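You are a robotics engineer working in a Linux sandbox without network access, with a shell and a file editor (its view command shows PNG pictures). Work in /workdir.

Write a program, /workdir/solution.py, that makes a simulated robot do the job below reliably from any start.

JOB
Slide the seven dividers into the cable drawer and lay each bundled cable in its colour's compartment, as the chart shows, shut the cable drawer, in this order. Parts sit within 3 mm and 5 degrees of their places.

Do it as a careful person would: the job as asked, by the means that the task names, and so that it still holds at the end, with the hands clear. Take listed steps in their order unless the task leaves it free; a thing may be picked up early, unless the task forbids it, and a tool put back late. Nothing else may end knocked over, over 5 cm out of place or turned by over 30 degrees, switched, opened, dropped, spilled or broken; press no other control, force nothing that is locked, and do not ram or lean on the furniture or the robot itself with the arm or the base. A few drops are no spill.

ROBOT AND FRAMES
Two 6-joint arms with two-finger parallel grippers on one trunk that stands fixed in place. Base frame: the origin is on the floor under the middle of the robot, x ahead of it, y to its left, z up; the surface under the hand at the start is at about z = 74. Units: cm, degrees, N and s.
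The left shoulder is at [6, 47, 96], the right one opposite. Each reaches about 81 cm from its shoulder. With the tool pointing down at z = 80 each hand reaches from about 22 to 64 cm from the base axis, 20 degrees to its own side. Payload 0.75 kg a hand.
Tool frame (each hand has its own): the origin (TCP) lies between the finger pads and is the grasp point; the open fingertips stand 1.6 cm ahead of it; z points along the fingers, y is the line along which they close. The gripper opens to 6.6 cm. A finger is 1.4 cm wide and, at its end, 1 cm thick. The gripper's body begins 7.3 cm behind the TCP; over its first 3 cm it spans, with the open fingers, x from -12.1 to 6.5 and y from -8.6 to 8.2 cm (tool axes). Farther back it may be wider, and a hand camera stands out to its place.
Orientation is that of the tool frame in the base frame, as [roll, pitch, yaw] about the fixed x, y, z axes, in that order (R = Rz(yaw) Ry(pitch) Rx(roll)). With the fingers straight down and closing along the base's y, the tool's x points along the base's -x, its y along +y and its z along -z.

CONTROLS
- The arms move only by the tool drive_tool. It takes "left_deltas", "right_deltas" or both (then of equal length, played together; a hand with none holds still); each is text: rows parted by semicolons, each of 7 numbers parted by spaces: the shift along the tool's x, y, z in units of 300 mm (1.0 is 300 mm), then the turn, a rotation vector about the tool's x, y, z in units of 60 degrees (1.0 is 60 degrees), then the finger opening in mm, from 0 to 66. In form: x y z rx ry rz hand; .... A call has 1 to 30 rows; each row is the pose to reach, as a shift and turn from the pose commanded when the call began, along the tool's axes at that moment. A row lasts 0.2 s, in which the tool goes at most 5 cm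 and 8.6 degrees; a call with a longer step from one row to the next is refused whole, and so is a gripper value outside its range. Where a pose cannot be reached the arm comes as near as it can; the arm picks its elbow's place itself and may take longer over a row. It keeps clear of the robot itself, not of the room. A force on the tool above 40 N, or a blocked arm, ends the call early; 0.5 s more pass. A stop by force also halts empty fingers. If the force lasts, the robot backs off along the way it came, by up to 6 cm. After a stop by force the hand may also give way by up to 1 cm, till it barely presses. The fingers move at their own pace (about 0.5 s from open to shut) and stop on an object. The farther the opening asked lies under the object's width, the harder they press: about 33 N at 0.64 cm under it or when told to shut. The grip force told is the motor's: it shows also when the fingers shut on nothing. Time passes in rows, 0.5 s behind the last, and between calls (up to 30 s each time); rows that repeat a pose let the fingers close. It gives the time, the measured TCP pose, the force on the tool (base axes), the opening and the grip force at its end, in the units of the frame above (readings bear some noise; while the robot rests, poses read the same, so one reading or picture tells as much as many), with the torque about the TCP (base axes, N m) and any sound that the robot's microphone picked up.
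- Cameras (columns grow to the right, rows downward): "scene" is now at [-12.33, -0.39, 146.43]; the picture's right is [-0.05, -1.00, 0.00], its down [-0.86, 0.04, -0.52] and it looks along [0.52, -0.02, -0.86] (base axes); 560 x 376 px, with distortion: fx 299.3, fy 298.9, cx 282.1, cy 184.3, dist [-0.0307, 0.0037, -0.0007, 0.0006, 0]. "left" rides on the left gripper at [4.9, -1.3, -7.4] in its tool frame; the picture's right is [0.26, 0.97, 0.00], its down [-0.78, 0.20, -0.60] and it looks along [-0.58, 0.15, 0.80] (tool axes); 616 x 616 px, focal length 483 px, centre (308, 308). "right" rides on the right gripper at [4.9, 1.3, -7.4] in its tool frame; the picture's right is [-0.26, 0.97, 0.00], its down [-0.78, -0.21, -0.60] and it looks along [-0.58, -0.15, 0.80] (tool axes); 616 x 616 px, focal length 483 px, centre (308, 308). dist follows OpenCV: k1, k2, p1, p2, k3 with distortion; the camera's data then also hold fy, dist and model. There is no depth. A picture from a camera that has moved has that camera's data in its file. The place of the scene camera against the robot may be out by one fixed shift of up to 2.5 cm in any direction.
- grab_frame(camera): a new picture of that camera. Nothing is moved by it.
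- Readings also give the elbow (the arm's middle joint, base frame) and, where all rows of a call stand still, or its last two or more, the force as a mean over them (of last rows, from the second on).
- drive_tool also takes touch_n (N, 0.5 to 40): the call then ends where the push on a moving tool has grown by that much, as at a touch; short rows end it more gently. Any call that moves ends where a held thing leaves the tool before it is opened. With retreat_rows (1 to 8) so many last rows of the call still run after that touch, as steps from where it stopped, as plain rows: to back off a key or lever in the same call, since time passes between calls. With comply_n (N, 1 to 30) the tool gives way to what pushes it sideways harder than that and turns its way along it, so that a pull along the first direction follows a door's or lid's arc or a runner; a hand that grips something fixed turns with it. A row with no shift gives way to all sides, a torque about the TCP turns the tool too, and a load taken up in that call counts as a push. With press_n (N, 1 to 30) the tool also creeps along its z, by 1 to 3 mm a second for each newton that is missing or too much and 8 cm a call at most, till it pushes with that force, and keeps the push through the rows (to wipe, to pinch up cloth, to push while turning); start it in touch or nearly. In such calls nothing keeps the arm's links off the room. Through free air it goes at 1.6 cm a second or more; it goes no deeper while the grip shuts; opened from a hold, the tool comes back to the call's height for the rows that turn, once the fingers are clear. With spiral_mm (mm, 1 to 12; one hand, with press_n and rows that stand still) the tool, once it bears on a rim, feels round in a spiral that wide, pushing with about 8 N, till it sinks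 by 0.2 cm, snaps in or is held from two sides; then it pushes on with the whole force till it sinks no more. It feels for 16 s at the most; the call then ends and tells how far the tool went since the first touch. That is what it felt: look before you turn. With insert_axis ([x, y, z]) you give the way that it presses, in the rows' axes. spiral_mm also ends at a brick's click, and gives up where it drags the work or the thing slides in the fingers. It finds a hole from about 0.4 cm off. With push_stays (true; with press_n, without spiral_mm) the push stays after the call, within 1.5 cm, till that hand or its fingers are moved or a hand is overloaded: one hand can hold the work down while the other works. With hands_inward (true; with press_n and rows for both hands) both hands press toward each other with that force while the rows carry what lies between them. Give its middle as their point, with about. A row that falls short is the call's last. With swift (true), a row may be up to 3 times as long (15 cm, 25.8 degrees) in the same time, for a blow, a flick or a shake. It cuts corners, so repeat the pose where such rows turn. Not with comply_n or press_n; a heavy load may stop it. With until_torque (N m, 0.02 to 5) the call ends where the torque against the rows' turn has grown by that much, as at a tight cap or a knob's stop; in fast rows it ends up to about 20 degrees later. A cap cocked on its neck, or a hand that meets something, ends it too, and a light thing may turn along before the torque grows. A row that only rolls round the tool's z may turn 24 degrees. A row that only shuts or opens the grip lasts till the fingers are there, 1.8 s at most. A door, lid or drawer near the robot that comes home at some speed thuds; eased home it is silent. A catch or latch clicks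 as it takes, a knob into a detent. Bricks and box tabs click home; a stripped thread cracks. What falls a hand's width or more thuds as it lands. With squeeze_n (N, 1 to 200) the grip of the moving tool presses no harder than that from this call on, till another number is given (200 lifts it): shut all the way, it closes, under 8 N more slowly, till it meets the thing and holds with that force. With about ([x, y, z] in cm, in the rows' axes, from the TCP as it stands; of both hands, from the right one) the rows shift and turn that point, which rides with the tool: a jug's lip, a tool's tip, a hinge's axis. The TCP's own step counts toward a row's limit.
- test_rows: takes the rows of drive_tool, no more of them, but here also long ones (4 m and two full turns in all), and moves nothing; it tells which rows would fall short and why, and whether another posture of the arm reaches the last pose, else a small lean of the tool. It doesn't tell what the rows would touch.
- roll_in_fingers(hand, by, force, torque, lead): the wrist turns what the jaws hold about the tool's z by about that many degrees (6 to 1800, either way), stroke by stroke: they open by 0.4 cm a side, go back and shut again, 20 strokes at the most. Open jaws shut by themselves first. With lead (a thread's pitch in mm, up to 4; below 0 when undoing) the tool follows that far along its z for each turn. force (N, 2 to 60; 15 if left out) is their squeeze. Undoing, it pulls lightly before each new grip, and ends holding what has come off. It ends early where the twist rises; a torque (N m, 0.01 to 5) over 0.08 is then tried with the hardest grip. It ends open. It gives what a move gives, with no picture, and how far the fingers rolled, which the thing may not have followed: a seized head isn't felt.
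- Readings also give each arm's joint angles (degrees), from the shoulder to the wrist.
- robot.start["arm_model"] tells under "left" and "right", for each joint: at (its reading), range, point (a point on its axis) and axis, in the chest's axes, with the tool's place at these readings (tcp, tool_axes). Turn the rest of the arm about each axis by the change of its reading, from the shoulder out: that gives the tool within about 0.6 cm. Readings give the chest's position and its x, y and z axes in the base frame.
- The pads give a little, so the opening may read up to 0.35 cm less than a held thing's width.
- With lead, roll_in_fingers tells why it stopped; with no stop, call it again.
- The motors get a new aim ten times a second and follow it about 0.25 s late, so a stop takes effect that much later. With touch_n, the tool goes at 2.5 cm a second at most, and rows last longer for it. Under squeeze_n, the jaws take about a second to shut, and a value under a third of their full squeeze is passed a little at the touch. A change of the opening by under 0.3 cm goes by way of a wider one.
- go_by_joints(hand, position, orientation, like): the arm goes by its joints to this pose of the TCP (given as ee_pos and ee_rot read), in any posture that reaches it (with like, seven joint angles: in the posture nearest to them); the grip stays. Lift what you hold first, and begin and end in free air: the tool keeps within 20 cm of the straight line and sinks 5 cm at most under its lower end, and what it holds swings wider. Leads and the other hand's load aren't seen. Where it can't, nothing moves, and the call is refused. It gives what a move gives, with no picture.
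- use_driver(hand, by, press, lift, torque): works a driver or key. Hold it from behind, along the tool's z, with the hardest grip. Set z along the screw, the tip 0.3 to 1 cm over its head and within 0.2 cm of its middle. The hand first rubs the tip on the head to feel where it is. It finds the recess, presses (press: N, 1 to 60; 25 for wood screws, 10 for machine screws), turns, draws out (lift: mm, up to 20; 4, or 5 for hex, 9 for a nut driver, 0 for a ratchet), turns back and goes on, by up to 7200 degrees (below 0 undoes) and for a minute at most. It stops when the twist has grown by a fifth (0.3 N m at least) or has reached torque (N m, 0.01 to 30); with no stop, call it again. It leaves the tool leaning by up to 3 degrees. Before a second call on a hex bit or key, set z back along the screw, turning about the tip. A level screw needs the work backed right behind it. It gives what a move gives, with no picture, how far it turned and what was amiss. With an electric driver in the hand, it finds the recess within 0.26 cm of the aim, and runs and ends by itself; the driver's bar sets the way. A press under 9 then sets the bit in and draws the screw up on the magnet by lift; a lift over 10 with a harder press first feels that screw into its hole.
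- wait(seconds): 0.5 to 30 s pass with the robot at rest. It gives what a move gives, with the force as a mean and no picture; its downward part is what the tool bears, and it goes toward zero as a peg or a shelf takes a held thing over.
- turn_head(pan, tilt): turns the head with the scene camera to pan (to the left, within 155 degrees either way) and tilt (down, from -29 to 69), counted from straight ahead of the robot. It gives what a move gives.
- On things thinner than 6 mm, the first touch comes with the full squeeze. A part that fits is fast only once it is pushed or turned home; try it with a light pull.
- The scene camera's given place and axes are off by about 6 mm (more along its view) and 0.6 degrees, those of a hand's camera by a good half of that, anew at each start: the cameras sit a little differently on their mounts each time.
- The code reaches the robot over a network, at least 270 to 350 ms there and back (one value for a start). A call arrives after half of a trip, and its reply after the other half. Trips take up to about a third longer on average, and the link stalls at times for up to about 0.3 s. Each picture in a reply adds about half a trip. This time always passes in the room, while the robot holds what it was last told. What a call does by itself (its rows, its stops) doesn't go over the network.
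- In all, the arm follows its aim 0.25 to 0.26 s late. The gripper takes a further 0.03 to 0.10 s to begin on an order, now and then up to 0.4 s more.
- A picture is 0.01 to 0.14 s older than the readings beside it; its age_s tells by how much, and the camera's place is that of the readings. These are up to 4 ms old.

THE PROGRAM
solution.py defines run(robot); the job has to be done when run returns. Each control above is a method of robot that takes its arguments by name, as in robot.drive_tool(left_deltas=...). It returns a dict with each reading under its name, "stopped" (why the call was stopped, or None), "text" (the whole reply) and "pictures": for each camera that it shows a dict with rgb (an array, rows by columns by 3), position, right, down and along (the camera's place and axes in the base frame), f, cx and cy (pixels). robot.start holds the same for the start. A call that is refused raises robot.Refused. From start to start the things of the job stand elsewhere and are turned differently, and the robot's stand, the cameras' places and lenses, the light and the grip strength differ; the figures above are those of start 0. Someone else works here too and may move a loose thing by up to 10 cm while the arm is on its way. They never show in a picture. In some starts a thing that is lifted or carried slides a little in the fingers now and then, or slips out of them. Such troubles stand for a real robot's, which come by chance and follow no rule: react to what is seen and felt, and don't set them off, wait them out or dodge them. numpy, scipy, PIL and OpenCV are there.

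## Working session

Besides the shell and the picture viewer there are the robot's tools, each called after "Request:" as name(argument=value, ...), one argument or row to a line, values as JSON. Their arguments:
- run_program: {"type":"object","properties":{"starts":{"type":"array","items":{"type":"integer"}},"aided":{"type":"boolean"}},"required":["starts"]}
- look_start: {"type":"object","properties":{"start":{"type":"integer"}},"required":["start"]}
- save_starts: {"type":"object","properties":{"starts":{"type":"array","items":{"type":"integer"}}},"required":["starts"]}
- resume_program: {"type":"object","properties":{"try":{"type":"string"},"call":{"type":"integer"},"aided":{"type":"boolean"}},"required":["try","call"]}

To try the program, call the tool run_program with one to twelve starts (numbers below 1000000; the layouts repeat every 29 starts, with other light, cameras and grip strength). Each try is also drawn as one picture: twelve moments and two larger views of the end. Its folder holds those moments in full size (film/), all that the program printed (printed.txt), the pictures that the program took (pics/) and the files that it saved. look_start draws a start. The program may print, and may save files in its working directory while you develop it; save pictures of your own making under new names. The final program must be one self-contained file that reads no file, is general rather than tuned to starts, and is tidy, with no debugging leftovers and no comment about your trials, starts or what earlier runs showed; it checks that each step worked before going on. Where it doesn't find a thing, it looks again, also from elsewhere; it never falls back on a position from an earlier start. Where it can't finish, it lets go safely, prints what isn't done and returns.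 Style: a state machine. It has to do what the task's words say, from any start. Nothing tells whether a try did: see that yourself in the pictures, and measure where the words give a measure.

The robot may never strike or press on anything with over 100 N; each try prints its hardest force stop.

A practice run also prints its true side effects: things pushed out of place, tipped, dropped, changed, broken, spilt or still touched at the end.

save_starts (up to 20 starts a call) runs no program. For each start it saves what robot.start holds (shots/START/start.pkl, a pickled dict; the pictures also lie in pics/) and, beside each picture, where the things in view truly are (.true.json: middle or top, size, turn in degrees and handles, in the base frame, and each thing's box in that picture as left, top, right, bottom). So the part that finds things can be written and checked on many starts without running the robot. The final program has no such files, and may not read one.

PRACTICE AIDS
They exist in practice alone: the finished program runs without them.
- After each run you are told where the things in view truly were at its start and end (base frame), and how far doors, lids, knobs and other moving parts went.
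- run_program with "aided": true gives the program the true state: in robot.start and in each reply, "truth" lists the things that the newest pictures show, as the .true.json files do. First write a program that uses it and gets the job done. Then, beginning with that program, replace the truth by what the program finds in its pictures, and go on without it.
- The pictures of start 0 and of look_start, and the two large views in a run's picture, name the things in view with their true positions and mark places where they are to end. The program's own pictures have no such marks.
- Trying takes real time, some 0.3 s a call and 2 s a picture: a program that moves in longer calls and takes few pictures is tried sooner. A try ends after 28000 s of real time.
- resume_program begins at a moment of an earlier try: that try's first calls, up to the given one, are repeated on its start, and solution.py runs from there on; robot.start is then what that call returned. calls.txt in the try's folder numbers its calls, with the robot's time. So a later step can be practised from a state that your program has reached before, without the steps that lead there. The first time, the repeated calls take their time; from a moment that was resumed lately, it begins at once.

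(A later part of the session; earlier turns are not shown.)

```bash
cd /workdir; cat src/h_dividers.py src/i_cables.py; cat dev/spy.py dev/build.sh dev/ed.py
```

```text
# ------------------------------------------------------------------ handling dividers

def face_grip(from_end, lean, depth):
    """A hand's pose on a divider's faces: over its top edge, leaning back over its near end."""
    return pose([from_end - DIVIDER[0] / 2, 0, DIVIDER[2] / 2 - depth], attitude(0, lean))


def cross_grip(along, lean):
    """A hand's pose across a divider that lies flat, with the fingertips just short of its long edges."""
    return pose(rotation=turn('x', -90)) @ pose([along, 0, 0.5], attitude(0, lean))


FITTING_GRIPS = (face_grip(5.0, 40, 1.2), face_grip(4.7, 45, 0.85), face_grip(5.6, 36, 1.2))
PLAIN_GRIPS = [face_grip(3.5, lean, 1.2) for lean in (28, 18, 38, 8)]
CROSS_GRIPS = [cross_grip(along, lean) for along in (-2, -3.5, 0, -5.3) for lean in (10, 0, 22, 34)]
DIVIDER_FEET = np.array([[-1, 0, -1], [1, 0, -1]]) * DIVIDER / 2
STAND_OFF = pose([0, 0, -2.3])
END_FOR_END = pose(rotation=turn('z', 180))
FLIPS = [np.eye(4)] + [pose(rotation=turn(axis, 180)) for axis in 'zxy']

WIDE_SEARCH = pose_grid(span(1.2, 0.3), span(1.2, 0.3), span(1.2, 0.3), [0], span(3, 3), span(3, 3))
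CLOSE_SEARCH = pose_grid([0], span(0.7, 0.05), span(0.2, 0.2), span(2, 2), [0], span(2, 1))
HELD_SEARCH = pose_grid(span(0.5, 0.1), [0], span(0.5, 0.1), span(1.5, 0.75), span(6, 1.5), [0])
SLIPPED_SEARCH = pose_grid(span(1.6, 0.2), [0], span(1.6, 0.2), span(1.5, 1.5), span(26, 2), [0])


def width_in(grip):
    """How wide a divider is between the fingers of this grip."""
    return DIVIDER[np.abs(grip[:3, 1]).argmax()]


def opening_for(grip):
    return width_in(grip) + 1.4


def in_groove(groove, x=0.0, z=0.0):
    """A divider's pose in the drawer's frame, with its far end a trifle low."""
    return pose([x, groove_y(groove), z + DIVIDER[2] / 2], turn('y', 0.6))


def fitting_posture(arm, drawer, groove, held):
    """The posture above a groove from which the arm can lower a divider, held so, into it; or None."""
    goals = [drawer @ in_groove(groove, x, z) @ inverse(held) for x, z in ((-1.2, 7.2), (0.2, 6.1), (0, 0))]
    return arm.posture_for(goals, -0.3, gap=DIVIDER[1], load=NOTHING, ignore=('dividers',))


def suits_fitting(held):
    """Whether a divider that is held so leaves the camera a good view of its groove."""
    off = to_vector(inverse(FITTING_GRIPS[0]) @ inverse(held))
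    along, _, up = inverse(held)[:3, 3] - FITTING_GRIPS[0][:3, 3]
    return abs(along) < 1.2 and -0.6 < up < 0.8 and np.linalg.norm(off[3:]) < 9


def taking_posture(arm, divider, grip, lift=5):
    """The posture from which the arm can look at a divider, take it with this grip and lift it; or None."""
    goals = [divider @ grip @ STAND_OFF, divider @ grip, shifted(divider @ grip, [0, 0, lift])]
    return arm.posture_for(goals, 0.2, gap=opening_for(grip), load=NOTHING)


def side_view(arm, divider):
    """A posture from which the hand's camera sees a divider's face: its left one, or the upper one if it is tilted."""
    side = -1 if divider[2, 1] < -0.2 else 1
    return arm.viewpoint(apply(divider, [-1, 0, 0]), [divider[:3, :3] @ attitude(-11 * arm.sign - side * swing, lean)
                                                       for lean in (30, 20, 10) for swing in (35, 25, 50, 65)])


def sight_divider(arm, guess, search, spread):
    divider, fit = fit_divider(arm.look(), guess, search, spread)
    log('  take', arm.robot.n, to_vector(inverse(guess) @ divider), fit.count, round(fit.share, 2), 'true', true_offset(arm, divider))  #dbg
    if fit.count < 100 or fit.share < 0.5:
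        raise Setback('no divider is where it was expected')
    return divider


def take_divider(arm, divider, grip, q):
    """From this posture, line up on a divider whose place is known fairly well, and close on it."""
    arm.travel(q, opening_for(grip))
    if width_in(grip) == DIVIDER[1]:
        divider = sight_divider(arm, divider, CLOSE_SEARCH, [0.05, 1, 0.1, 1, 0.2, 1.5])
        arm.move(divider @ grip @ STAND_OFF, divider @ grip, step=0.6)
        arm.settle(divider @ grip, 0.2, 2)
    else:
        arm.move(divider @ grip, step=0.6)
        arm.move(divider @ grip @ pose([0, 0, 1.3]), step=0.25, touching=True)
    log('   hand', to_vector(inverse(divider @ grip) @ arm.pose))  #dbg
    arm.grip(SHUT)
    log('   gap', arm.gap)  #dbg
    if not max(0.1, width_in(grip) - 0.6) < arm.gap < width_in(grip) + 0.3:
        raise Setback('the fingers missed the divider')
    in_plane = to_vector(inverse(arm.pose) @ divider @ grip) * [1, 0, 1, 0, 1, 0]
    arm.hold(from_vector(in_plane) @ inverse(grip), DIVIDER_BOX)


def see_held_divider(arm, picture, hiding=()):
    """Note where the divider now sits in the hand, as the picture shows it.  Returns whether it shows."""
    held = arm.held
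    picture.mask_fingers(arm.mount, arm.gap, (-arm.sign,) if arm.gap < 1 else (-1, 1))
    for T, solids in hiding:
        picture.mask(T, solids)
    for search, least in ((HELD_SEARCH, 0.6), (SLIPPED_SEARCH, 0.72)):
        divider, fit = fit_divider(picture, arm.pose @ held, search, [1, 0.05, 1, 1.5, 3, 0.4], inverse(held))
        log('     held', to_vector(inverse(arm.pose) @ divider @ inverse(held)), fit.count, round(fit.share, 2))  #dbg
        if fit.count > 60 and fit.share > least:
            arm.hold(inverse(arm.pose) @ divider, DIVIDER_BOX)
            return True
    return False


def handovers(giver, taker, grip, x):
    """Ways to pass the divider on, easiest first: (giver's pose, the divider's pose as the taker faces it)."""
    options = []
    for giving in (flip @ inverse(giver.held) for flip in FLIPS):
        between = Room()
        between.put('hand', giving, hand_solids(giver.gap + 1.5))
        room = between.clearance(apply(grip, hand_points(opening_for(grip))))
        for ahead, z, swing, roll, pitch in itertools.product((0, 4), (86, 90, 94), *[(0, 30, 60, 90)] * 2, (0, 20, -20)):
            place = pose([x + ahead, 0, z], turn('z', -taker.sign * swing) @ turn('y', pitch) @ turn('x', -taker.sign * roll))
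            if room > 0.5:
                cost = giver.strain(place @ giving) + taker.strain(place @ grip) + (z + ahead / 2) / 8 + 1 / room
                options.append((cost, place @ giving, place))
    return [option[1:] for option in sorted(options, key=lambda option: option[0]) if option[0] < np.inf]


class Insertion:
    """Steers a held divider into its groove by sight: over the front panel, into line, and down."""

    def __init__(self, arm, drawer, groove, filled):
        self.arm, self.drawer, self.groove, self.filled = arm, drawer, groove, filled
        self.sidesteps, self.aside = itertools.cycle((0.12, -0.12, 0.0)), 0.0
        self.clear, self.pull = 0.15, 0.25

    def goal(self, x, z, y=0.0):
        return self.drawer @ shifted(in_groove(self.groove, x, z), [0, self.aside + y, 0]) @ inverse(self.arm.held)

    def sight(self, drawer_too):
        """Look afresh.  Returns the divider's near and far foot, measured from the middle of the groove."""
        arm, picture = self.arm, self.arm.look()
        drawer = track_drawer(picture, self.drawer, self.filled) if drawer_too else None
        self.drawer = self.drawer if drawer is None else drawer
        if not see_held_divider(arm, picture, [(self.drawer, [FRONT_PANEL])]):
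            raise Setback('the divider cannot be made out in the fingers')
        feet = apply(inverse(self.drawer) @ arm.pose @ arm.held, DIVIDER_FEET) - [0, groove_y(self.groove), 0]
        log('    sight', arm.robot.n, feet[0], feet[1], drawer_too and drawer is not None, 'true', true_divider(arm, self.groove), 'F', arm.force)  #dbg
        return feet

    def run(self):
        state = self.above_panel
        for _ in range(30):
            state = state(self.sight(state != self.entering))
            if state is None:
                return
        raise Setback('the divider does not enter its groove')

    def correct(self, feet, top, bottom):
        """The joints overshoot when they reverse, so a correction goes on downward if there is room."""
        height = feet[:, 2].mean() - 0.15
        height = min(height, top) if height > bottom else top + 0.4 * (height < bottom - 0.3)
        self.arm.move(self.goal(self.clear, height), step=0.5, touching=feet[:, 2].min() < WALL_TOP + 0.1)

    def above_panel(self, feet):
        ahead = feet[0, 0] + DIVIDER[0] / 2 - self.clear
        if -0.15 < ahead < 0.4 and np.abs(feet[:, 1]).max() < 0.4 and feet[0, 2] < 7.2:
            self.correct(feet, 4.9, 4.3)
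            return self.behind_panel
        self.correct(feet, 6.5, 5.75)
        return self.above_panel

    def behind_panel(self, feet):
        """Once in line, go down with the near end drawn against the panel, which drags it towards the shoulder."""
        if feet[0, 2] > PANEL_TOP - 0.1 and feet[0, 2] > feet[1, 2] + 0.45:
            self.clear = min(self.clear + 0.15, 0.5)
            self.correct(feet, 6.5, 5.75)
            return self.above_panel
        if np.abs(feet[:, 1] - self.aside).max() < 0.16 and feet[:, 2].max() < PANEL_TOP - 0.15:
            self.arm.move(*(self.goal(-self.pull, z, -0.05 * self.arm.sign) for z in (4.2, 2.4)), step=0.25, touching=True)
            return self.entering
        self.correct(feet, 4.9, 4.3)
        return self.behind_panel

    def entering(self, feet):
        """Go on down if both ends are in; else back off, to try again away from where the higher end is caught."""
        if feet[:, 2].max() < 3.25:
            self.arm.move(self.goal(-0.2, -0.15, -self.aside), step=0.4, touching=True)
            return None
        caught = feet[feet[:, 2].argmax()]
        self.aside = np.clip(self.aside - 0.7 * caught[1], -0.25, 0.25) if abs(caught[1]) > 0.15 else next(self.sidesteps)
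        self.pull = min(self.pull + 0.12 * (caught[0] > HALF_INSIDE), 0.6)
        self.arm.rise(5.0 - feet[:, 2].mean())
        return self.behind_panel


def seat_of(picture, drawer, groove, filled):
    """How high the near and the far foot of the divider in this groove stand; None if none shows there."""
    seat = pose([0, groove_y(groove), DIVIDER[2] / 2])
    hiding = [(drawer, DRAWER_SOLIDS + divider_solids(set(filled) - {groove}))]
    search = pose_grid([0], span(0.1, 0.1), np.arange(-0.2, 2.5, 0.1), [0], span(4, 0.8), [0])
    divider, fit = fit_divider(picture, drawer @ seat, search, [0.1, 0.05, 2, 0.5, 4, 0.2], hiding=hiding)
    feet = apply(inverse(drawer) @ divider, DIVIDER_FEET)
    log('    seat', groove, feet[0], feet[1], fit.count, round(fit.share, 2))  #dbg
    return feet[:, 2] if fit.count > 80 and fit.share > 0.5 else None


# ------------------------------------------------------------------ handling cables

CABLE_Z = TABLE_Z + CABLE[2] / 2
CABLE_BOX = np.array([-CABLE / 2, CABLE / 2])
CABLE_STAND_OFF = pose([0, 0, -5])
CABLE_WAIST, LETTING_GO = 2.0, 0.7
DRAWER_DROPS, TABLE_DROPS = np.arange(0.4, 3.1, 0.2), (0.2, 0.8)


def cable_grips(arm, leans):
    """Poses of the hand on a cable's waist, the handiest first.  The fingertips reach below its widest part."""
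    angles = sorted(itertools.product(leans, (0, 6, 12, 16)), key=lambda pair: abs(pair[0] - leans[0]) + 2.5 * pair[1])
    return [pose([0, 0, -0.5 + lean / 300], attitude(0, lean, -arm.sign * roll)) for lean, roll in angles]


def picking(arm, cable, grip, name, margin):
    """How the arm can pick up a cable with this grip: (posture, the cable's pose as faced, opening); or None."""
    for opening in (4.8, 3.7):
        for faced in (cable, cable @ END_FOR_END):
            hand = faced @ grip
            goals = [hand @ CABLE_STAND_OFF, hand, shifted(hand @ pose([0, 0, -2]), [0, 0, 2.5])]
            q = arm.posture_for(goals, margin, gap=opening, load=NOTHING, ignore=(name, 'table'))
            if q is not None:
                return q, faced, opening
    return None


def laying(arm, place, held, drops, width=CABLE_WAIST):
    """How the arm can lay a held cable in this place: (posture, the cable's pose when let go); or None."""
    askew = (place @ inverse(held))[:3, 2] @ place[:3, 1]
    for drop, nearer in sorted(itertools.product(drops, (0, 0.8, 1.4)), key=lambda pair: pair[0] + 0.7 * pair[1]):
        let_go = place @ pose([-nearer, 2 * askew, drop])
        goals = [shifted(let_go, [0, 0, rise]) @ inverse(held) for rise in (5.5 - drop, 0)]
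        q = arm.posture_for(goals, 0.0, gap=width + LETTING_GO, load=apply(held, box_points(CABLE_BOX, 2.5)))
        if q is not None:
            return q, let_go
    return None


def in_compartment(index):
    """A cable's pose in the drawer's frame."""
    return pose([0, compartment_y(index), CABLE[2] / 2])


def sight_cable(arm, guess, colour, hiding):
    """The pose of a cable that lies near the guess, as the hand's camera shows it; or None."""
    cable, score = fit_cable(arm.look(), guess, colour, hiding=hiding)
    log('  sight', colour, arm.robot.n, to_vector(inverse(guess) @ cable)[[0, 1, 5]], round(float(score), 2), 'true', true_cable(arm, cable, colour))  #dbg
    return cable if score > 0.35 else None


def take_cable(arm, cable, grip):
    """Close on a cable that the hand stands off from, and lift it."""
    arm.move(cable @ grip @ pose([0, 0, -4]), cable @ grip @ pose([0, 0, -1.5]), step=0.8)
    arm.move(cable @ grip, step=0.5, touching=True)
    log('   hand', to_vector(inverse(cable @ grip) @ arm.pose))  #dbg
    arm.grip(SHUT)
    log('   gap', arm.gap)  #dbg
    if not 1.2 < arm.gap < 3.6:
        raise Setback('the fingers missed the cable')
    arm.hold(pose(to_vector(inverse(arm.pose) @ cable @ grip)[:3] * [1, 0, 1]) @ inverse(grip), CABLE_BOX)
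    arm.move(shifted(cable @ grip @ pose([0, 0, -2]), [0, 0, 2.5]), step=1.0)


def set_down(arm, let_go):
    """Lower the held cable to this pose, let go of it and rise."""
    goal = let_go @ inverse(arm.held)
    for height in (3.0, 1.2, 0.5):
        arm.move(shifted(goal, [0, 0, height]), step=0.6, touching=True)
    arm.move(goal, step=0.3, touching=True)
    log('   lowered', to_vector(inverse(let_go) @ arm.pose @ arm.held), arm.gap)  #dbg
    arm.let_go(arm.gap + LETTING_GO)
    log('   opened', arm.gap, arm.opening)  #dbg
    arm.rise(5.5)


# ------------------------------------------------------------------ sliding the drawer

def sliding(arms, drawer, start, end):
    """How shut fingers can slide the drawer between two depths: (arm, posture, first pose, last pose, retreat); or None.

    They push on the front beside the handle, and pull on the inside of the front."""
    pushing = end > start
    retreat = drawer[:3, :3] @ ([-1.5, 0, 1.0] if pushing else [1.0, 0, 3.5])
    for y, lean in itertools.product((9, 15, 21), (55, 62) if pushing else (28, 35)):
        x = PANEL_X - 0.35 if pushing else -HALF_INSIDE + lean / 14
        for arm in arms:
            first, last = (drawer @ pose([x + depth, arm.sign * y, 3.8], attitude(0, lean)) for depth in (start, end))
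            goals = [shifted(first, retreat + [0, 0, 1]), shifted(first, retreat * [1, 1, 0]), last, shifted(last, retreat)]
            q = arm.posture_for(goals, -0.3, gap=SHUT, ignore=('drawer',))
            if q is not None and arm.postures(shifted(last, -retreat)):
                return arm, q, goals[1], last, retreat
    return None


import pickle, time
np.set_printoptions(precision=2,suppress=True,linewidth=190)
OUT=open('log.txt','w'); LOG=[]
def log(*a): print(*a,file=OUT,flush=True)
class Spy:
    def __init__(s,r): s.r=r; s.start=r.start; s.Refused=r.Refused; s.truth=r.start.get('truth'); s.D0=(things(s.truth or [],'cable drawer') or [{'centre':None}])[0]['centre']; s.n=0; s.t=0; s.grabs=0
    def __getattr__(s,k):
        def f(**kw):
            o=getattr(s.r,k)(**kw); s.n+=1; s.t=o.get('time',s.t)
            if k=='grab_frame': s.truth=o.get('truth'); s.pic=o['pictures'][kw['camera']]; s.pic['index']=s.grabs; s.pic['truth']=s.truth; s.grabs+=1
            elif o.get('stopped') or 'reach' in o['text'] or 'ound' in o['text']: log('   !!',s.n,k,o['text'][o['text'].find('head pan'):][25:400].replace('\n',' '))
            return o
        return f
def things(t,name): return [x for x in (t if isinstance(t,list) else t['things']) if x['name']==name]
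def eul(T): return Rotation.from_matrix(T[:3,:3]).as_euler('xyz',degrees=True)
def true_divider(arm,k):
    r=arm.robot
    if not r.truth or r.D0 is None: return None
    p=np.array([r.D0[0]+1.8,r.D0[1]+groove_y(k),FLOOR_Z+2]); c=things(r.truth,'divider')
    if not c: return None
    t=min(c,key=lambda x:np.linalg.norm(x['centre']-p)); return np.r_[t['centre']-p,t['yaw']%180-90,t['foot_top_z'][1]-t['foot_top_z'][0]-4]
DUMP=open('dump.pkl','wb')
class Ref:
    pass
def slim(x):
    if isinstance(x,list) and x and isinstance(x[0],Picture): return ('PICS',[slim(p) for p in x])
    if isinstance(x,Picture): return ('PIC',dict({k:v for k,v in x.__dict__.items() if k not in('rgb','free')},free=np.packbits(x.free),shape=x.free.shape))
    if isinstance(x,np.ndarray) and x.ndim==3 and len(x)>200: return ('GRID',next((k for k,v in globals().items() if v is x),None))
    return x
def dump(tag,*a,**k): pickle.dump((tag,[slim(x) for x in a],{n:slim(x) for n,x in k.items()}),DUMP); DUMP.flush()
def dumped(name):
    f=globals()[name]
    def g(*a,**k): dump(name,*a,**k); return f(*a,**k)
    globals()[name]=g
for n_ in ('fit_divider','fit_drawer','fit_cable','fit_rack','track_drawer','find_stray_divider'):
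    if n_ in globals(): dumped(n_)
_init=Picture.__init__
def _init2(s,d): _init(s,d); s.index=d.get('index'); s.truth=d.get('truth')
Picture.__init__=_init2
def true_offset(arm,G):
    c=things(arm.robot.truth or [],'divider')
    if not c: return None
    t=min(c,key=lambda x:np.linalg.norm(x['centre']-G[:3,3])); return np.r_[apply(inverse(G),t['centre']),wrap(t['yaw']+90-heading(G[:3,0]),180)]

JOB=[]
def to_true(): 
    j=JOB[0]; d=j.robot.D0; return pose([d[0]+1.8,d[1],FLOOR_Z])@inverse(j.open_drawer)
def true_cable(arm,G,colour):
    c=things(arm.robot.truth or [],'bundled cable')
    if not c or arm.robot.D0 is None: return None
    G=to_true()@G; t=min(c,key=lambda x:np.linalg.norm(x['centre']-G[:3,3])); return np.r_[apply(inverse(G),t['centre']),wrap(t['yaw']-heading(G[:3,0]),180),t['foot_top_z'][1]-t['foot_top_z'][0]]
def true_laid(arm,colour): return true_cable(arm,JOB[0].compartment(colour),colour)
_to=true_offset
def true_offset(arm,G): return None if arm.robot.D0 is None else _to(arm,to_true()@G)
def true_stray(arm,G):
    c=things(arm.robot.truth or [],'divider')
    if not c or arm.robot.D0 is None: return None
    G=to_true()@G; t=min(c,key=lambda x:np.linalg.norm(x['centre']-G[:3,3])); return np.array(t['centre']),t['centre']-G[:3,3],t['yaw'],t['tilt'],t['foot_top_z']
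def save_state(job):
    st={k:(job.arms.index(v) if isinstance(v,Arm) else v) for k,v in job.__dict__.items() if k not in('robot','room','arms','uncalibrated')}
    pickle.dump((st,[{k:v for k,v in a.__dict__.items() if k not in('robot','room')} for a in job.arms],job.room.groups,job.robot.D0),open(f'state{job.robot.n}.pkl','wb'))
def load_state(job,blob):
    st,arms,job.room.groups,job.robot.D0=pickle.loads(blob); job.__dict__.update(st); job.uncalibrated=[]; job.arm=None if job.arm is None else job.arms[job.arm]
    for a,d in zip(job.arms,arms): a.__dict__.update(d)
def dev_setup(job): pass
def dev_run(job):
    import traceback
    JOB.append(job); dev_setup(job)
    try: job.run()
    except Exception: log(traceback.format_exc()); print(traceback.format_exc()[-400:])
#!/bin/sh
cd /workdir && cat src/*.py > dev/base.py && cat dev/base.py dev/spy.py "$@" > solution.py && python3 -m py_compile solution.py && (python3 -m pyflakes solution.py 2>/dev/null | grep -v redefinition; true)
def sub(p,a,b):
    p='/workdir/src/'+p+'.py'; s=open(p).read(); assert s.count(a)>=1,(p,a); open(p,'w').write(s.replace(a,b))
def block(p,a,b,new):
    p='/workdir/src/'+p+'.py'; s=open(p).read(); i=s.index(a); j=len(s) if b is None else s.index(b,i); open(p,'w').write(s[:i]+new+s[j:])
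```

```bash
cd /workdir; for f in fake t_pl x_cab t_st viz t_v t_take t_lay x_push; do echo "## $f"; cat dev/$f.py; done; ls; ls runs 2>/dev/null | tail -20
```

```text
## fake
from viz import *
from lay import truth,things
import pickle
base.log=lambda *a:0
base.dump=lambda *a,**k:0
class R:
    def __init__(s,n): s.start=pickle.load(open(f'/workdir/shots/{n}/start.pkl','rb'))
def world(s,dividers=True):
    t=truth(s); d=things(t,'cable drawer')[0]['centre']; D=pose([d[0]+1.8,d[1],FLOOR_Z]); r=things(t,'divider')
    room=Room(); room.put('table',np.eye(4),[TABLE]); room.put('stand',np.eye(4),STAND); room.put('drawer',D,drawer_shape()[1]+[HANDLE,CABINET,CHART])
    RK=pose(np.mean([x['centre'] for x in r],0),turn('z',r[0]['yaw']+90)); room.put('rack',RK,[RACK_BLOCK])
    if dividers: room.put('dividers',D,divider_solids(range(7)))
    C=[pose([*c['centre'][:2],CABLE_Z],turn('z',c['yaw'])) for c in things(t,'bundled cable')]
    for i,c in enumerate(C): room.put(i,c,[CABLE_BOX])
    rb=R(s); return room,D,RK,C,[Arm(rb,x,room) for x in ('left','right')]
def fake_job(s):
    room,D,RK,C,arms=world(s); j=Job(R(s)); j.open_drawer=D; j.order=COLOURS; j.rack=RK if abs(heading(RK[:3,0]))<90 else RK@END_FOR_END; j.cables=dict(zip(COLOURS,C)); j.uncalibrated=[]
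    j.table=np.float32([[D[0,3]-33,-100],[D[0,3]-33,100],[90,100],[90,-100]]); j.refresh_room(); return j
## t_pl
import sys,time; sys.path.insert(0,'/workdir/dev')
from fake import *
for s in range(int(sys.argv[1]),29,2):
    j=fake_job(s); j.filled=list(range(7)); j.slots=[]; o=[]; t0=time.time()
    for _ in range(25):
        j.refresh_room()
        if j.depth and not j.blocked: o.append('pull' if sliding(j.arms,j.open_drawer,8,0) else 'NOPULL'); j.depth=0; continue
        if not j.cables: break
        p=next(j.cable_plans(),None)
        if p is None:
            if j.blocked: o.append('FAIL'); break
            o.append('push' if sliding(j.arms,j.open_drawer,0,8) else 'NOPUSH'); j.depth=8; j.blocked=list(j.cables); continue
        c,a,g,pk,spot=p
        if spot is None:
            l=laying(a,j.compartment(c),inverse(g),DRAWER_DROPS); o.append(f'{c[:3]}{np.degrees(np.arcsin(g[0,2])):.0f}{"r"*round(abs(g[1,2])*10)}:{l[1][2,3]-FLOOR_Z-1.15:.1f}'); del j.cables[c]
        else: j.cables[c]=spot; o.append('>'+c[:3]); j.blocked=[x for x in j.blocked if x!=c]
    print(s,*o,'shut' if sliding(j.arms,j.open_drawer,0,17) else 'NOSHUT',round(time.time()-t0),flush=True)
## x_cab
_choose=Job.choose
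def choose(self):
    if len(self.filled)<7:
        self.filled=list(range(7)); self.room.put('full rack',self.rack,rack_solids(range(7))); self.slots=[]
    return _choose(self)
Job.choose=choose
MOST_SETBACKS=4
## t_st
import sys,time; sys.path.insert(0,'/workdir/dev')
from viz import *
base.eul=lambda T: Rotation.from_matrix(T[:3,:3]).as_euler('xyz',degrees=True).round()
base.log=print
n=0
for t,a,k in replay('021_start17','find_stray_divider'):
    pics,near,reach,known=a
    if len(pics)<2: continue
    n+=1
    if n>3: break
    t0=time.time(); R=known[0][0]; known=[(R,rack_solids(range(1,7))),(known[1][0],DRAWER_SOLIDS+[HANDLE,CABINET,CHART])]
    T,s=find_stray_divider(pics,near,reach,known,[R@in_slot(0)]); print(near,None if T is None else to_vector(inverse(R@in_slot(0))@T),s,time.time()-t0)
for r in ('021_start5','021_start3'):
  D=None
  for i,(t,a,k) in enumerate(replay(r,'scene')):
    if D is None: D,a[0].camera=locate_drawer(a[0])
    if i<6: print(depth_of(a[0],D))
## viz
from base import *
def draw(p,T,edges,solids=(),o=None,col=(0,255,0),gain=None):
    if o is None:
        o=p.rgb*(gain or min(2.5,200/np.percentile(p.rgb,90))); o[~p.free]=o[~p.free]*.8+[0,0,50]; o=np.clip(o,0,255).astype(np.uint8)
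    P,_=edge_points(edges,.25); c=apply(T,P); P=P[(c[:,2]>2)&unhidden(inverse(T)[:3,3],P,[(np.eye(4),solids)])]; uv=p.pixels(apply(T,P)); uv=uv[p.shows(uv,1)]
    for u,v in uv.round().astype(int): o[v,u]=col
    return o
def sheet(ims,cols,out='dev/v.png',scale=1):
    ims=list(ims)
    while len(ims)%cols: ims.append(ims[0]*0)
    m=np.vstack([np.hstack(ims[i:i+cols]) for i in range(0,len(ims),cols)])
    if scale!=1: m=cv2.resize(m,None,fx=scale,fy=scale,interpolation=cv2.INTER_AREA if scale<1 else cv2.INTER_NEAREST)
    cv2.imwrite(out,m[...,::-1])
def hand_read(last,side): return pose(last[side+'_ee_pos'],turn('xyz',last[side+'_ee_rot']))@pose([0,0,1.6])
def q_read(last,side): return np.array(last[side+'_joint angles'])[[0,1,3,4,5,6]]*JOINT_SIGNS[side]
np.set_printoptions(precision=2,suppress=True,linewidth=170)
import pickle, glob, json, base
from PIL import Image
def load_pic(png):
    d=json.load(open(png[:-4]+'.json')); d['rgb']=np.array(Image.open(png).convert('RGB')); return Picture(d)
def replay(run,tag=None):
    files=sorted((f for f in glob.glob(f'/workdir/runs/{run}/pics/*.png') if '/000_' not in f),key=lambda f:int(f.split('/')[-1].split('_')[0])); f=open(f'/workdir/runs/{run}/dump.pkl','rb')
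    def fat(x):
        if isinstance(x,tuple) and len(x)==2 and isinstance(x[0],str):
            if x[0]=='PICS': return [fat(p) for p in x[1]]
            if x[0]=='GRID': return getattr(base,x[1]) if x[1] else None
            if x[0]=='PIC':
                d=dict(x[1]); p=load_pic(files[d['index']]); sh=d.pop('shape'); d['free']=np.unpackbits(d['free'])[:sh[0]*sh[1]].reshape(sh).astype(bool); p.__dict__.update(d); p.file=files[d['index']]; return p
        return x
    while True:
        try: t,a,k=pickle.load(f)
        except EOFError: return
        if tag is None or t==tag: yield t,[fat(x) for x in a],{n:fat(x) for n,x in k.items()}
PAL=dict(table=(200,190,160),lining=(200,100,30),wood=(140,110,60),case=(70,20,10),neutral=(255,255,255),blue=(0,80,255),green=(0,200,0),yellow=(255,255,0),pink=(255,120,220),red=(255,0,0))
def kinds(plan):
    o=np.array([PAL[k] for k in TONES],np.uint8)[plan.kinds]; o[~plan.known]=0; return o.transpose(1,0,2)[::-1,::-1].copy()
## t_v
import sys; sys.path.insert(0,'/workdir/dev')
from viz import *
def files(run): return sorted((f for f in glob.glob(f'/workdir/runs/{run}/pics/*.png') if '/000_' not in f),key=lambda f:int(f.split('/')[-1].split('_')[0]))
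def calls(run): return [int(l.split()[0].strip(':.')) for l in open(f'/workdir/runs/{run}/calls.txt') if 'grab_frame' in l]
ims=[]
for a in sys.argv[3:]:
    run,ns=a.split(':'); F=files(run); C=calls(run)
    for n in ns.split(','):
        i=min(range(len(C)),key=lambda i:abs(C[i]-int(n))); im=np.array(Image.open(F[i]).convert('RGB')); o=np.zeros((616,616,3),np.uint8); o[:im.shape[0],:im.shape[1]]=im
        cv2.putText(o,f'{run[4:]} {C[i]}',(5,605),0,.8,(0,255,0),2); ims.append(o)
sheet(ims,int(sys.argv[1]),'/workdir/dev/v.png',float(sys.argv[2]))
## t_take
import sys,time; sys.path.insert(0,'/workdir/dev')
from fake import *
for s in range(int(sys.argv[1]),29,2):
    j=fake_job(s); o=[]; t0=time.time()
    for slot in range(7):
        j.slots=list(range(slot,7)); j.refresh_room(); d=j.rack@in_slot(slot)
        p=next(j.divider_plans([d],j.nearest_arms(d)),None)
        if p is None: o.append('NONE'); continue
        arm,d,g,q=p; arm.held=inverse(g); arm.gap=.3; t=arm.side[0]+f'{np.degrees(np.arcsin(g[0,2])):.0f}'+('' if side_view(arm,d) is not None else 'NOVIEW'); j.slots.pop(0); j.refresh_room()
        for _ in range(3):
            k=next((k for k in j.empty_grooves() if suits_fitting(arm.held) and fitting_posture(arm,j.drawer,k,arm.held) is not None),None)
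            if k is not None: j.filled.append(k); t+=f':{k}'; break
            tk=j.other(arm); g=next(j.fitting_grips(tk),PLAIN_GRIPS[0])
            for n,(giving,place) in enumerate(handovers(arm,tk,g,j.drawer[0,3]-21)):
                if arm.posture_for([giving,giving@pose([0,0,-7])],1.5) is not None and taking_posture(tk,place,g,0) is not None and side_view(tk,place) is not None: break
            else: t+='NOMEET'
            t+=f'>{n}'; arm.held=None; arm=tk; arm.held=inverse(g); arm.gap=.3
        else: t+='FAIL'
        arm.held=None; o.append(t)
    print(s,*o,round(time.time()-t0),flush=True)
## t_lay
import sys,time; sys.path.insert(0,'/workdir/dev')
from fake import *
seen={}
for s in range(29):
    d=tuple(things(truth(s),'cable drawer')[0]['centre'][:2]); seen.setdefault(d,[]).append(s)
print(seen)
for d,ss in sorted(seen.items()):
    j=fake_job(ss[0]); j.filled=list(range(7)); j.slots=[]; j.cables={}; j.refresh_room(); o=[]
    for c in COLOURS:
        place=j.compartment(c); best={}
        for arm in j.nearest_arms(place)[:2 if abs(place[1,3])<4 else 1]:
            for roll in (0,6,12):
                for lean in (20,26,32,38,44,50):
                    g=pose([0,0,-0.5+lean/300],attitude(0,lean,-arm.sign*roll)); l=laying(arm,place,inverse(g),DRAWER_DROPS)
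                    if l:
                        v=to_vector(inverse(place)@l[1]); best[roll]=min(best.get(roll,(9,)),(round(v[2],1),lean,round(-v[0],1)))
                        break
                if roll==0 and best.get(0,(9,))[0]<1.5: break
        o.append(f'y{place[1,3]:.0f}:'+('ok' if best.get(0,(9,))[0]<1.5 else ' '.join(f'r{r}/{b[1]}/{b[0]}' for r,b in best.items())))
    print(d,' | '.join(x for x in o if not x.endswith('ok')),flush=True)
## x_push
def choose(self):
    self.refresh_room(); robot=self.robot
    arm,q,start,end,retreat=sliding(self.nearest_arms(self.drawer),self.open_drawer,0,17)
    inward=self.open_drawer[:3,0]
    def show():
        robot.grab_frame(camera='scene'); t=things(robot.truth or [],'cable drawer'); arm.look(); t+=things(robot.truth or [],'cable drawer')
        log(robot.n,apply(inverse(self.open_drawer),arm.pose[:3,3]),arm.force,[(x['centre'],x.get('slid'),x.get('joint')) for x in t])
        return t
    self.engage(arm).travel(q,SHUT); log(show())
    arm.move(start,step=1.0); show()
    arm.move(shifted(end,-3*inward),step=0.8,touching=True); show()
    for k in np.arange(-2.5,1.1,0.5):
        ok=arm.follow(arm.line(arm.joints,[shifted(end,k*inward)],0.2),touching=True); show()
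        if not ok: break
    arm.move(shifted(arm.pose,retreat),touching=True); show()
    arm.park(); show()
Job.choose=choose
__pycache__
dev
pics
runs
shots
solution.py
src
start0
019_start2
019_start3
019_start4
019_start5
019_start6
019_start7
020_start1
020_start17
020_start2
020_start3
020_start4
020_start5
020_start6
020_start7
021_start1
021_start17
021_start3
021_start5
022_start3
023_start3
```

```bash
cd /workdir; cat runs/023_start3/log.txt | tail -30; ls runs/021_start3
```

```text
  cable grey [38.2  4.2] 90 0.8
  cable black [37.6 54.9] 18 0.6
  cable blue [28.6 -5.4] 102 0.73
  cable green [44.2 18. ] 0 0.86
  cable yellow [36.7 40.8] 168 0.71
  cable pink [31.3 17.1] 0 0.83
  cable red [41.8 30.6] 144 0.77
  neutrals [-0.16, 0.02, -1.11]
calibrate 4 8.9
  calibrated 6 [0.26 0.17 0.05 0.09 0.1  0.13] [ 0.34  0.1  -0.11 -1.9   0.27  1.59] [-1.89  0.86  0.09]
  calibrated 6 [0.26 0.17 0.05 0.09 0.1  0.13] [ 0.34  0.1  -0.11 -1.9   0.27  1.59] [-1.89  0.86  0.09]
calibrate 16 39.4
  calibrated 6 [0.37 0.08 0.06 0.12 0.25 0.18] [ 0.92  0.29 -0.12 -2.32  0.07 -1.95] [-2.01  0.63  0.21]
  calibrated 6 [0.36 0.08 0.06 0.12 0.23 0.18] [ 0.92  0.28 -0.13 -2.32  0.08 -1.96] [-2.01  0.63  0.2 ]
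choose 29 72.2
33 [-10.75   9.16   6.05] [-5.6  6.9  4.2] [([58.4, 8.5, 77.1], None, None), ([58.4, 8.5, 77.1], None, None)]
[{'name': 'cable drawer', 'centre': [58.4, 8.5, 77.1], 'handles': [[47.7, 8.5, 79.4]], 'moves': 'slides', 'axis': [-1.0, 0.0, 0.0], 'now': 17.0, 'shut_open': [0.0, 17.0]}, {'name': 'cable drawer', 'centre': [58.4, 8.5, 77.1], 'handles': [[47.7, 8.5, 79.4]], 'moves': 'slides', 'axis': [-1.0, 0.0, 0.0], 'now': 17.0, 'shut_open': [0.0, 17.0]}]
36 [-10.72   9.24   3.91] [-5.3  6.8  5.5] [([58.4, 8.5, 77.1], None, None), ([58.4, 8.5, 77.1], None, None)]
39 [4.33 8.66 3.89] [-13.5   9.3   7. ] [([72.5, 8.5, 77.1], None, None), ([72.5, 8.5, 77.1], None, None)]
42 [4.82 8.57 3.85] [-14.    9.    6.1] [([73.0, 8.5, 77.1], None, None), ([73.0, 8.5, 77.1], None, None)]
45 [5.23 8.46 3.88] [-14.1   9.3   6. ] [([73.4, 8.5, 77.1], None, None), ([73.4, 8.5, 77.1], None, None)]
48 [5.64 8.37 3.87] [-15.1   8.2   6.7] [([73.8, 8.5, 77.1], None, None), ([73.9, 8.5, 77.1], None, None)]
51 [6.22 8.31 3.87] [-14.6   9.6   6.2] [([74.4, 8.5, 77.1], None, None), ([74.4, 8.5, 77.1], None, None)]
54 [6.7  8.27 3.85] [-15.3   8.6   5.8] [([74.9, 8.5, 77.1], None, None), ([74.9, 8.5, 77.1], None, None)]
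57 [7.18 8.23 3.83] [-17.   10.1   6.9] [([75.4, 8.5, 77.1], None, None), ([75.4, 8.5, 77.1], None, None)]
60 [7.21 8.05 3.69] [-33.   15.2  12.5] [([75.4, 8.5, 77.1], None, None), ([75.4, 8.5, 77.1], None, None)]
   !! 61 drive_tool 0] stops so far: 1, the hardest at 40 N stopped in row 7 (left hand): the force on the tool passed its limit at 40 N (the readings are from after the stop); the commanded pose is now the measured one
63 [7.09 7.63 3.52] [ 5.  -3.1 -1.4] [([75.4, 8.5, 77.1], None, None), ([75.4, 8.5, 77.1], None, None)]
66 [5.73 7.57 4.81] [ 13.4 -10.7  -8.2] [([75.4, 8.5, 77.1], None, None), ([75.4, 8.5, 77.1], None, None)]
69 [-36.16  35.87  28.48] [ 6.8 -1.5  5.1] [([75.4, 8.5, 77.1], None, None), ([75.4, 8.5, 77.1], None, None)]
calls.txt
dump.pkl
film
film.png
log.txt
pics
printed.txt
solution.py
```

View /workdir/start0/pics/000_scene.png

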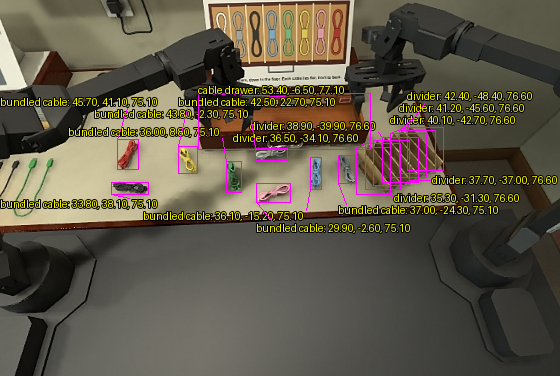

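```bash
cd /workdir; grep -c "travel off" runs/02*/log.txt; grep -h "SETBACK" runs/0{17,18,19,20,21}*/log.txt | cut -d' ' -f2- | sed 's/[0-9]*$//' | sort | uniq -c | sort -rn | head -30; grep -h -B1 "travel off" runs/021*/log.txt | cut -c1-260 | head -20
```

```text
runs/020_start1/log.txt:0
runs/020_start17/log.txt:0
runs/020_start2/log.txt:0
runs/020_start3/log.txt:0
runs/020_start4/log.txt:0
runs/020_start5/log.txt:0
runs/020_start6/log.txt:0
runs/020_start7/log.txt:0
runs/021_start1/log.txt:7
runs/021_start17/log.txt:0
runs/021_start3/log.txt:0
runs/021_start5/log.txt:5
runs/022_start3/log.txt:0
runs/023_start3/log.txt:0
     35 hand_over the hands cannot meet 
     15 take_divider the next divider is out of reach 
     15 survey not everything is in sight 
     14 take_divider no divider is left in the rack 
     14 hand_over the left arm cannot get there 
     13 fit_divider the left arm cannot get there 
      9 take_stray the fingers missed the divider 
      9 fit_divider the divider does not enter its groove 
      8 take_cable the fingers missed the cable 
      8 hand_over neither hand gets a grip that suits a groove 
      8 fit_divider the divider cannot be made out in the fingers 
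      7 hand_over the right arm cannot get there 
      6 fit_divider the right arm cannot get there 
      3 take_cable the left hand lost what it held 
      2 take_cable the left arm was held up on its way 
      2 take_cable the black cable is not where it was 
      2 check_divider the divider does not sit in its groove 
      1 take_divider the right hand lost what it held 
      1 take_divider the right arm cannot get there 
      1 take_cable the green cable is not where it was 
      1 lift_divider the right hand lost what it held 
      1 lay_cable the left arm was held up on its way 
      1 lay_cable the left arm finds no free way 
      1 fit_divider the right hand lost what it held 
      1 fit_divider the right arm was stopped 
      1 fit_divider the left arm was stopped 
      1 check_cable the white cable does not lie in its compartment 
      1 check_cable the blue cable does not lie in its compartment 
      1 check_cable the black cable does not lie in its compartment 
   !! 446 drive_tool 0] stops so far: 7, the hardest at 40 N stopped in row 8 (left hand): the arm was blocked (hand on something outside); the commanded pose is now the measured one
   travel off [  30.99   48.74   70.64   43.54   42.7  -106.68] [ -48.61   30.03   97.94   10.91   65.57 -147.95]
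   !! 447 drive_tool 0] stops so far: 8, the hardest at 40 N stopped in row 7 (left hand): the arm was blocked (hand on something outside); the commanded pose is now the measured one
   travel off [  26.58   43.78   75.56   38.9    47.85 -117.5 ] [ -48.61   30.03   97.94   10.91   65.57 -147.95]
   !! 448 drive_tool 0] stops so far: 9, the hardest at 40 N stopped in row 8 (left hand): the arm was blocked (hand on something outside); the commanded pose is now the measured one
   travel off [  12.62   37.55   81.63   32.57   54.91 -128.39] [ -48.61   30.03   97.94   10.91   65.57 -147.95]
--
   !! 465 drive_tool 0] stops so far: 10, the hardest at 40 N stopped in row 3 (left hand): the force on the tool passed its limit at 40 N (the readings are from after the stop); the commanded pose is now the measured one
   travel off [ 25.29  49.96  58.42  12.77  69.72 -68.68] [ 32.11  54.19  51.65  15.53  73.15 -85.04]
   !! 466 drive_tool 0] stops so far: 11, the hardest at 40 N stopped in row 6 (left hand): the force on the tool passed its limit at 40 N (the readings are from after the stop); the commanded pose is now the measured one
   travel off [ 23.92  52.53  53.68  12.62  74.05 -79.77] [ 32.11  54.19  51.65  15.53  73.15 -85.04]
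   !! 467 drive_tool 0] stops so far: 12, the hardest at 40 N stopped in row 5 (left hand): the arm was blocked (hand on something outside); the commanded pose is now the measured one
   travel off [ 23.79  53.03  53.03  12.91  74.14 -79.87] [ 32.11  54.19  51.65  15.53  73.15 -85.04]
--
   !! 573 drive_tool 0] stops so far: 16, the hardest at 40 N stopped in row 4 (left hand): the force on the tool passed its limit at 40 N (the readings are from after the stop); the commanded pose is now the measured one
   travel off [ 41.67  58.58  55.52  42.82  39.35 -82.33] [ -3.51 -36.14 122.5    0.07  95.3   -7.08]
--
   !! 174 drive_tool 0]
   travel off [ 29.4   1.6 129.5 -17.3  -0.9  83.6] [  5.29 -35.48 122.59   7.92  92.66   5.9 ]
--
```

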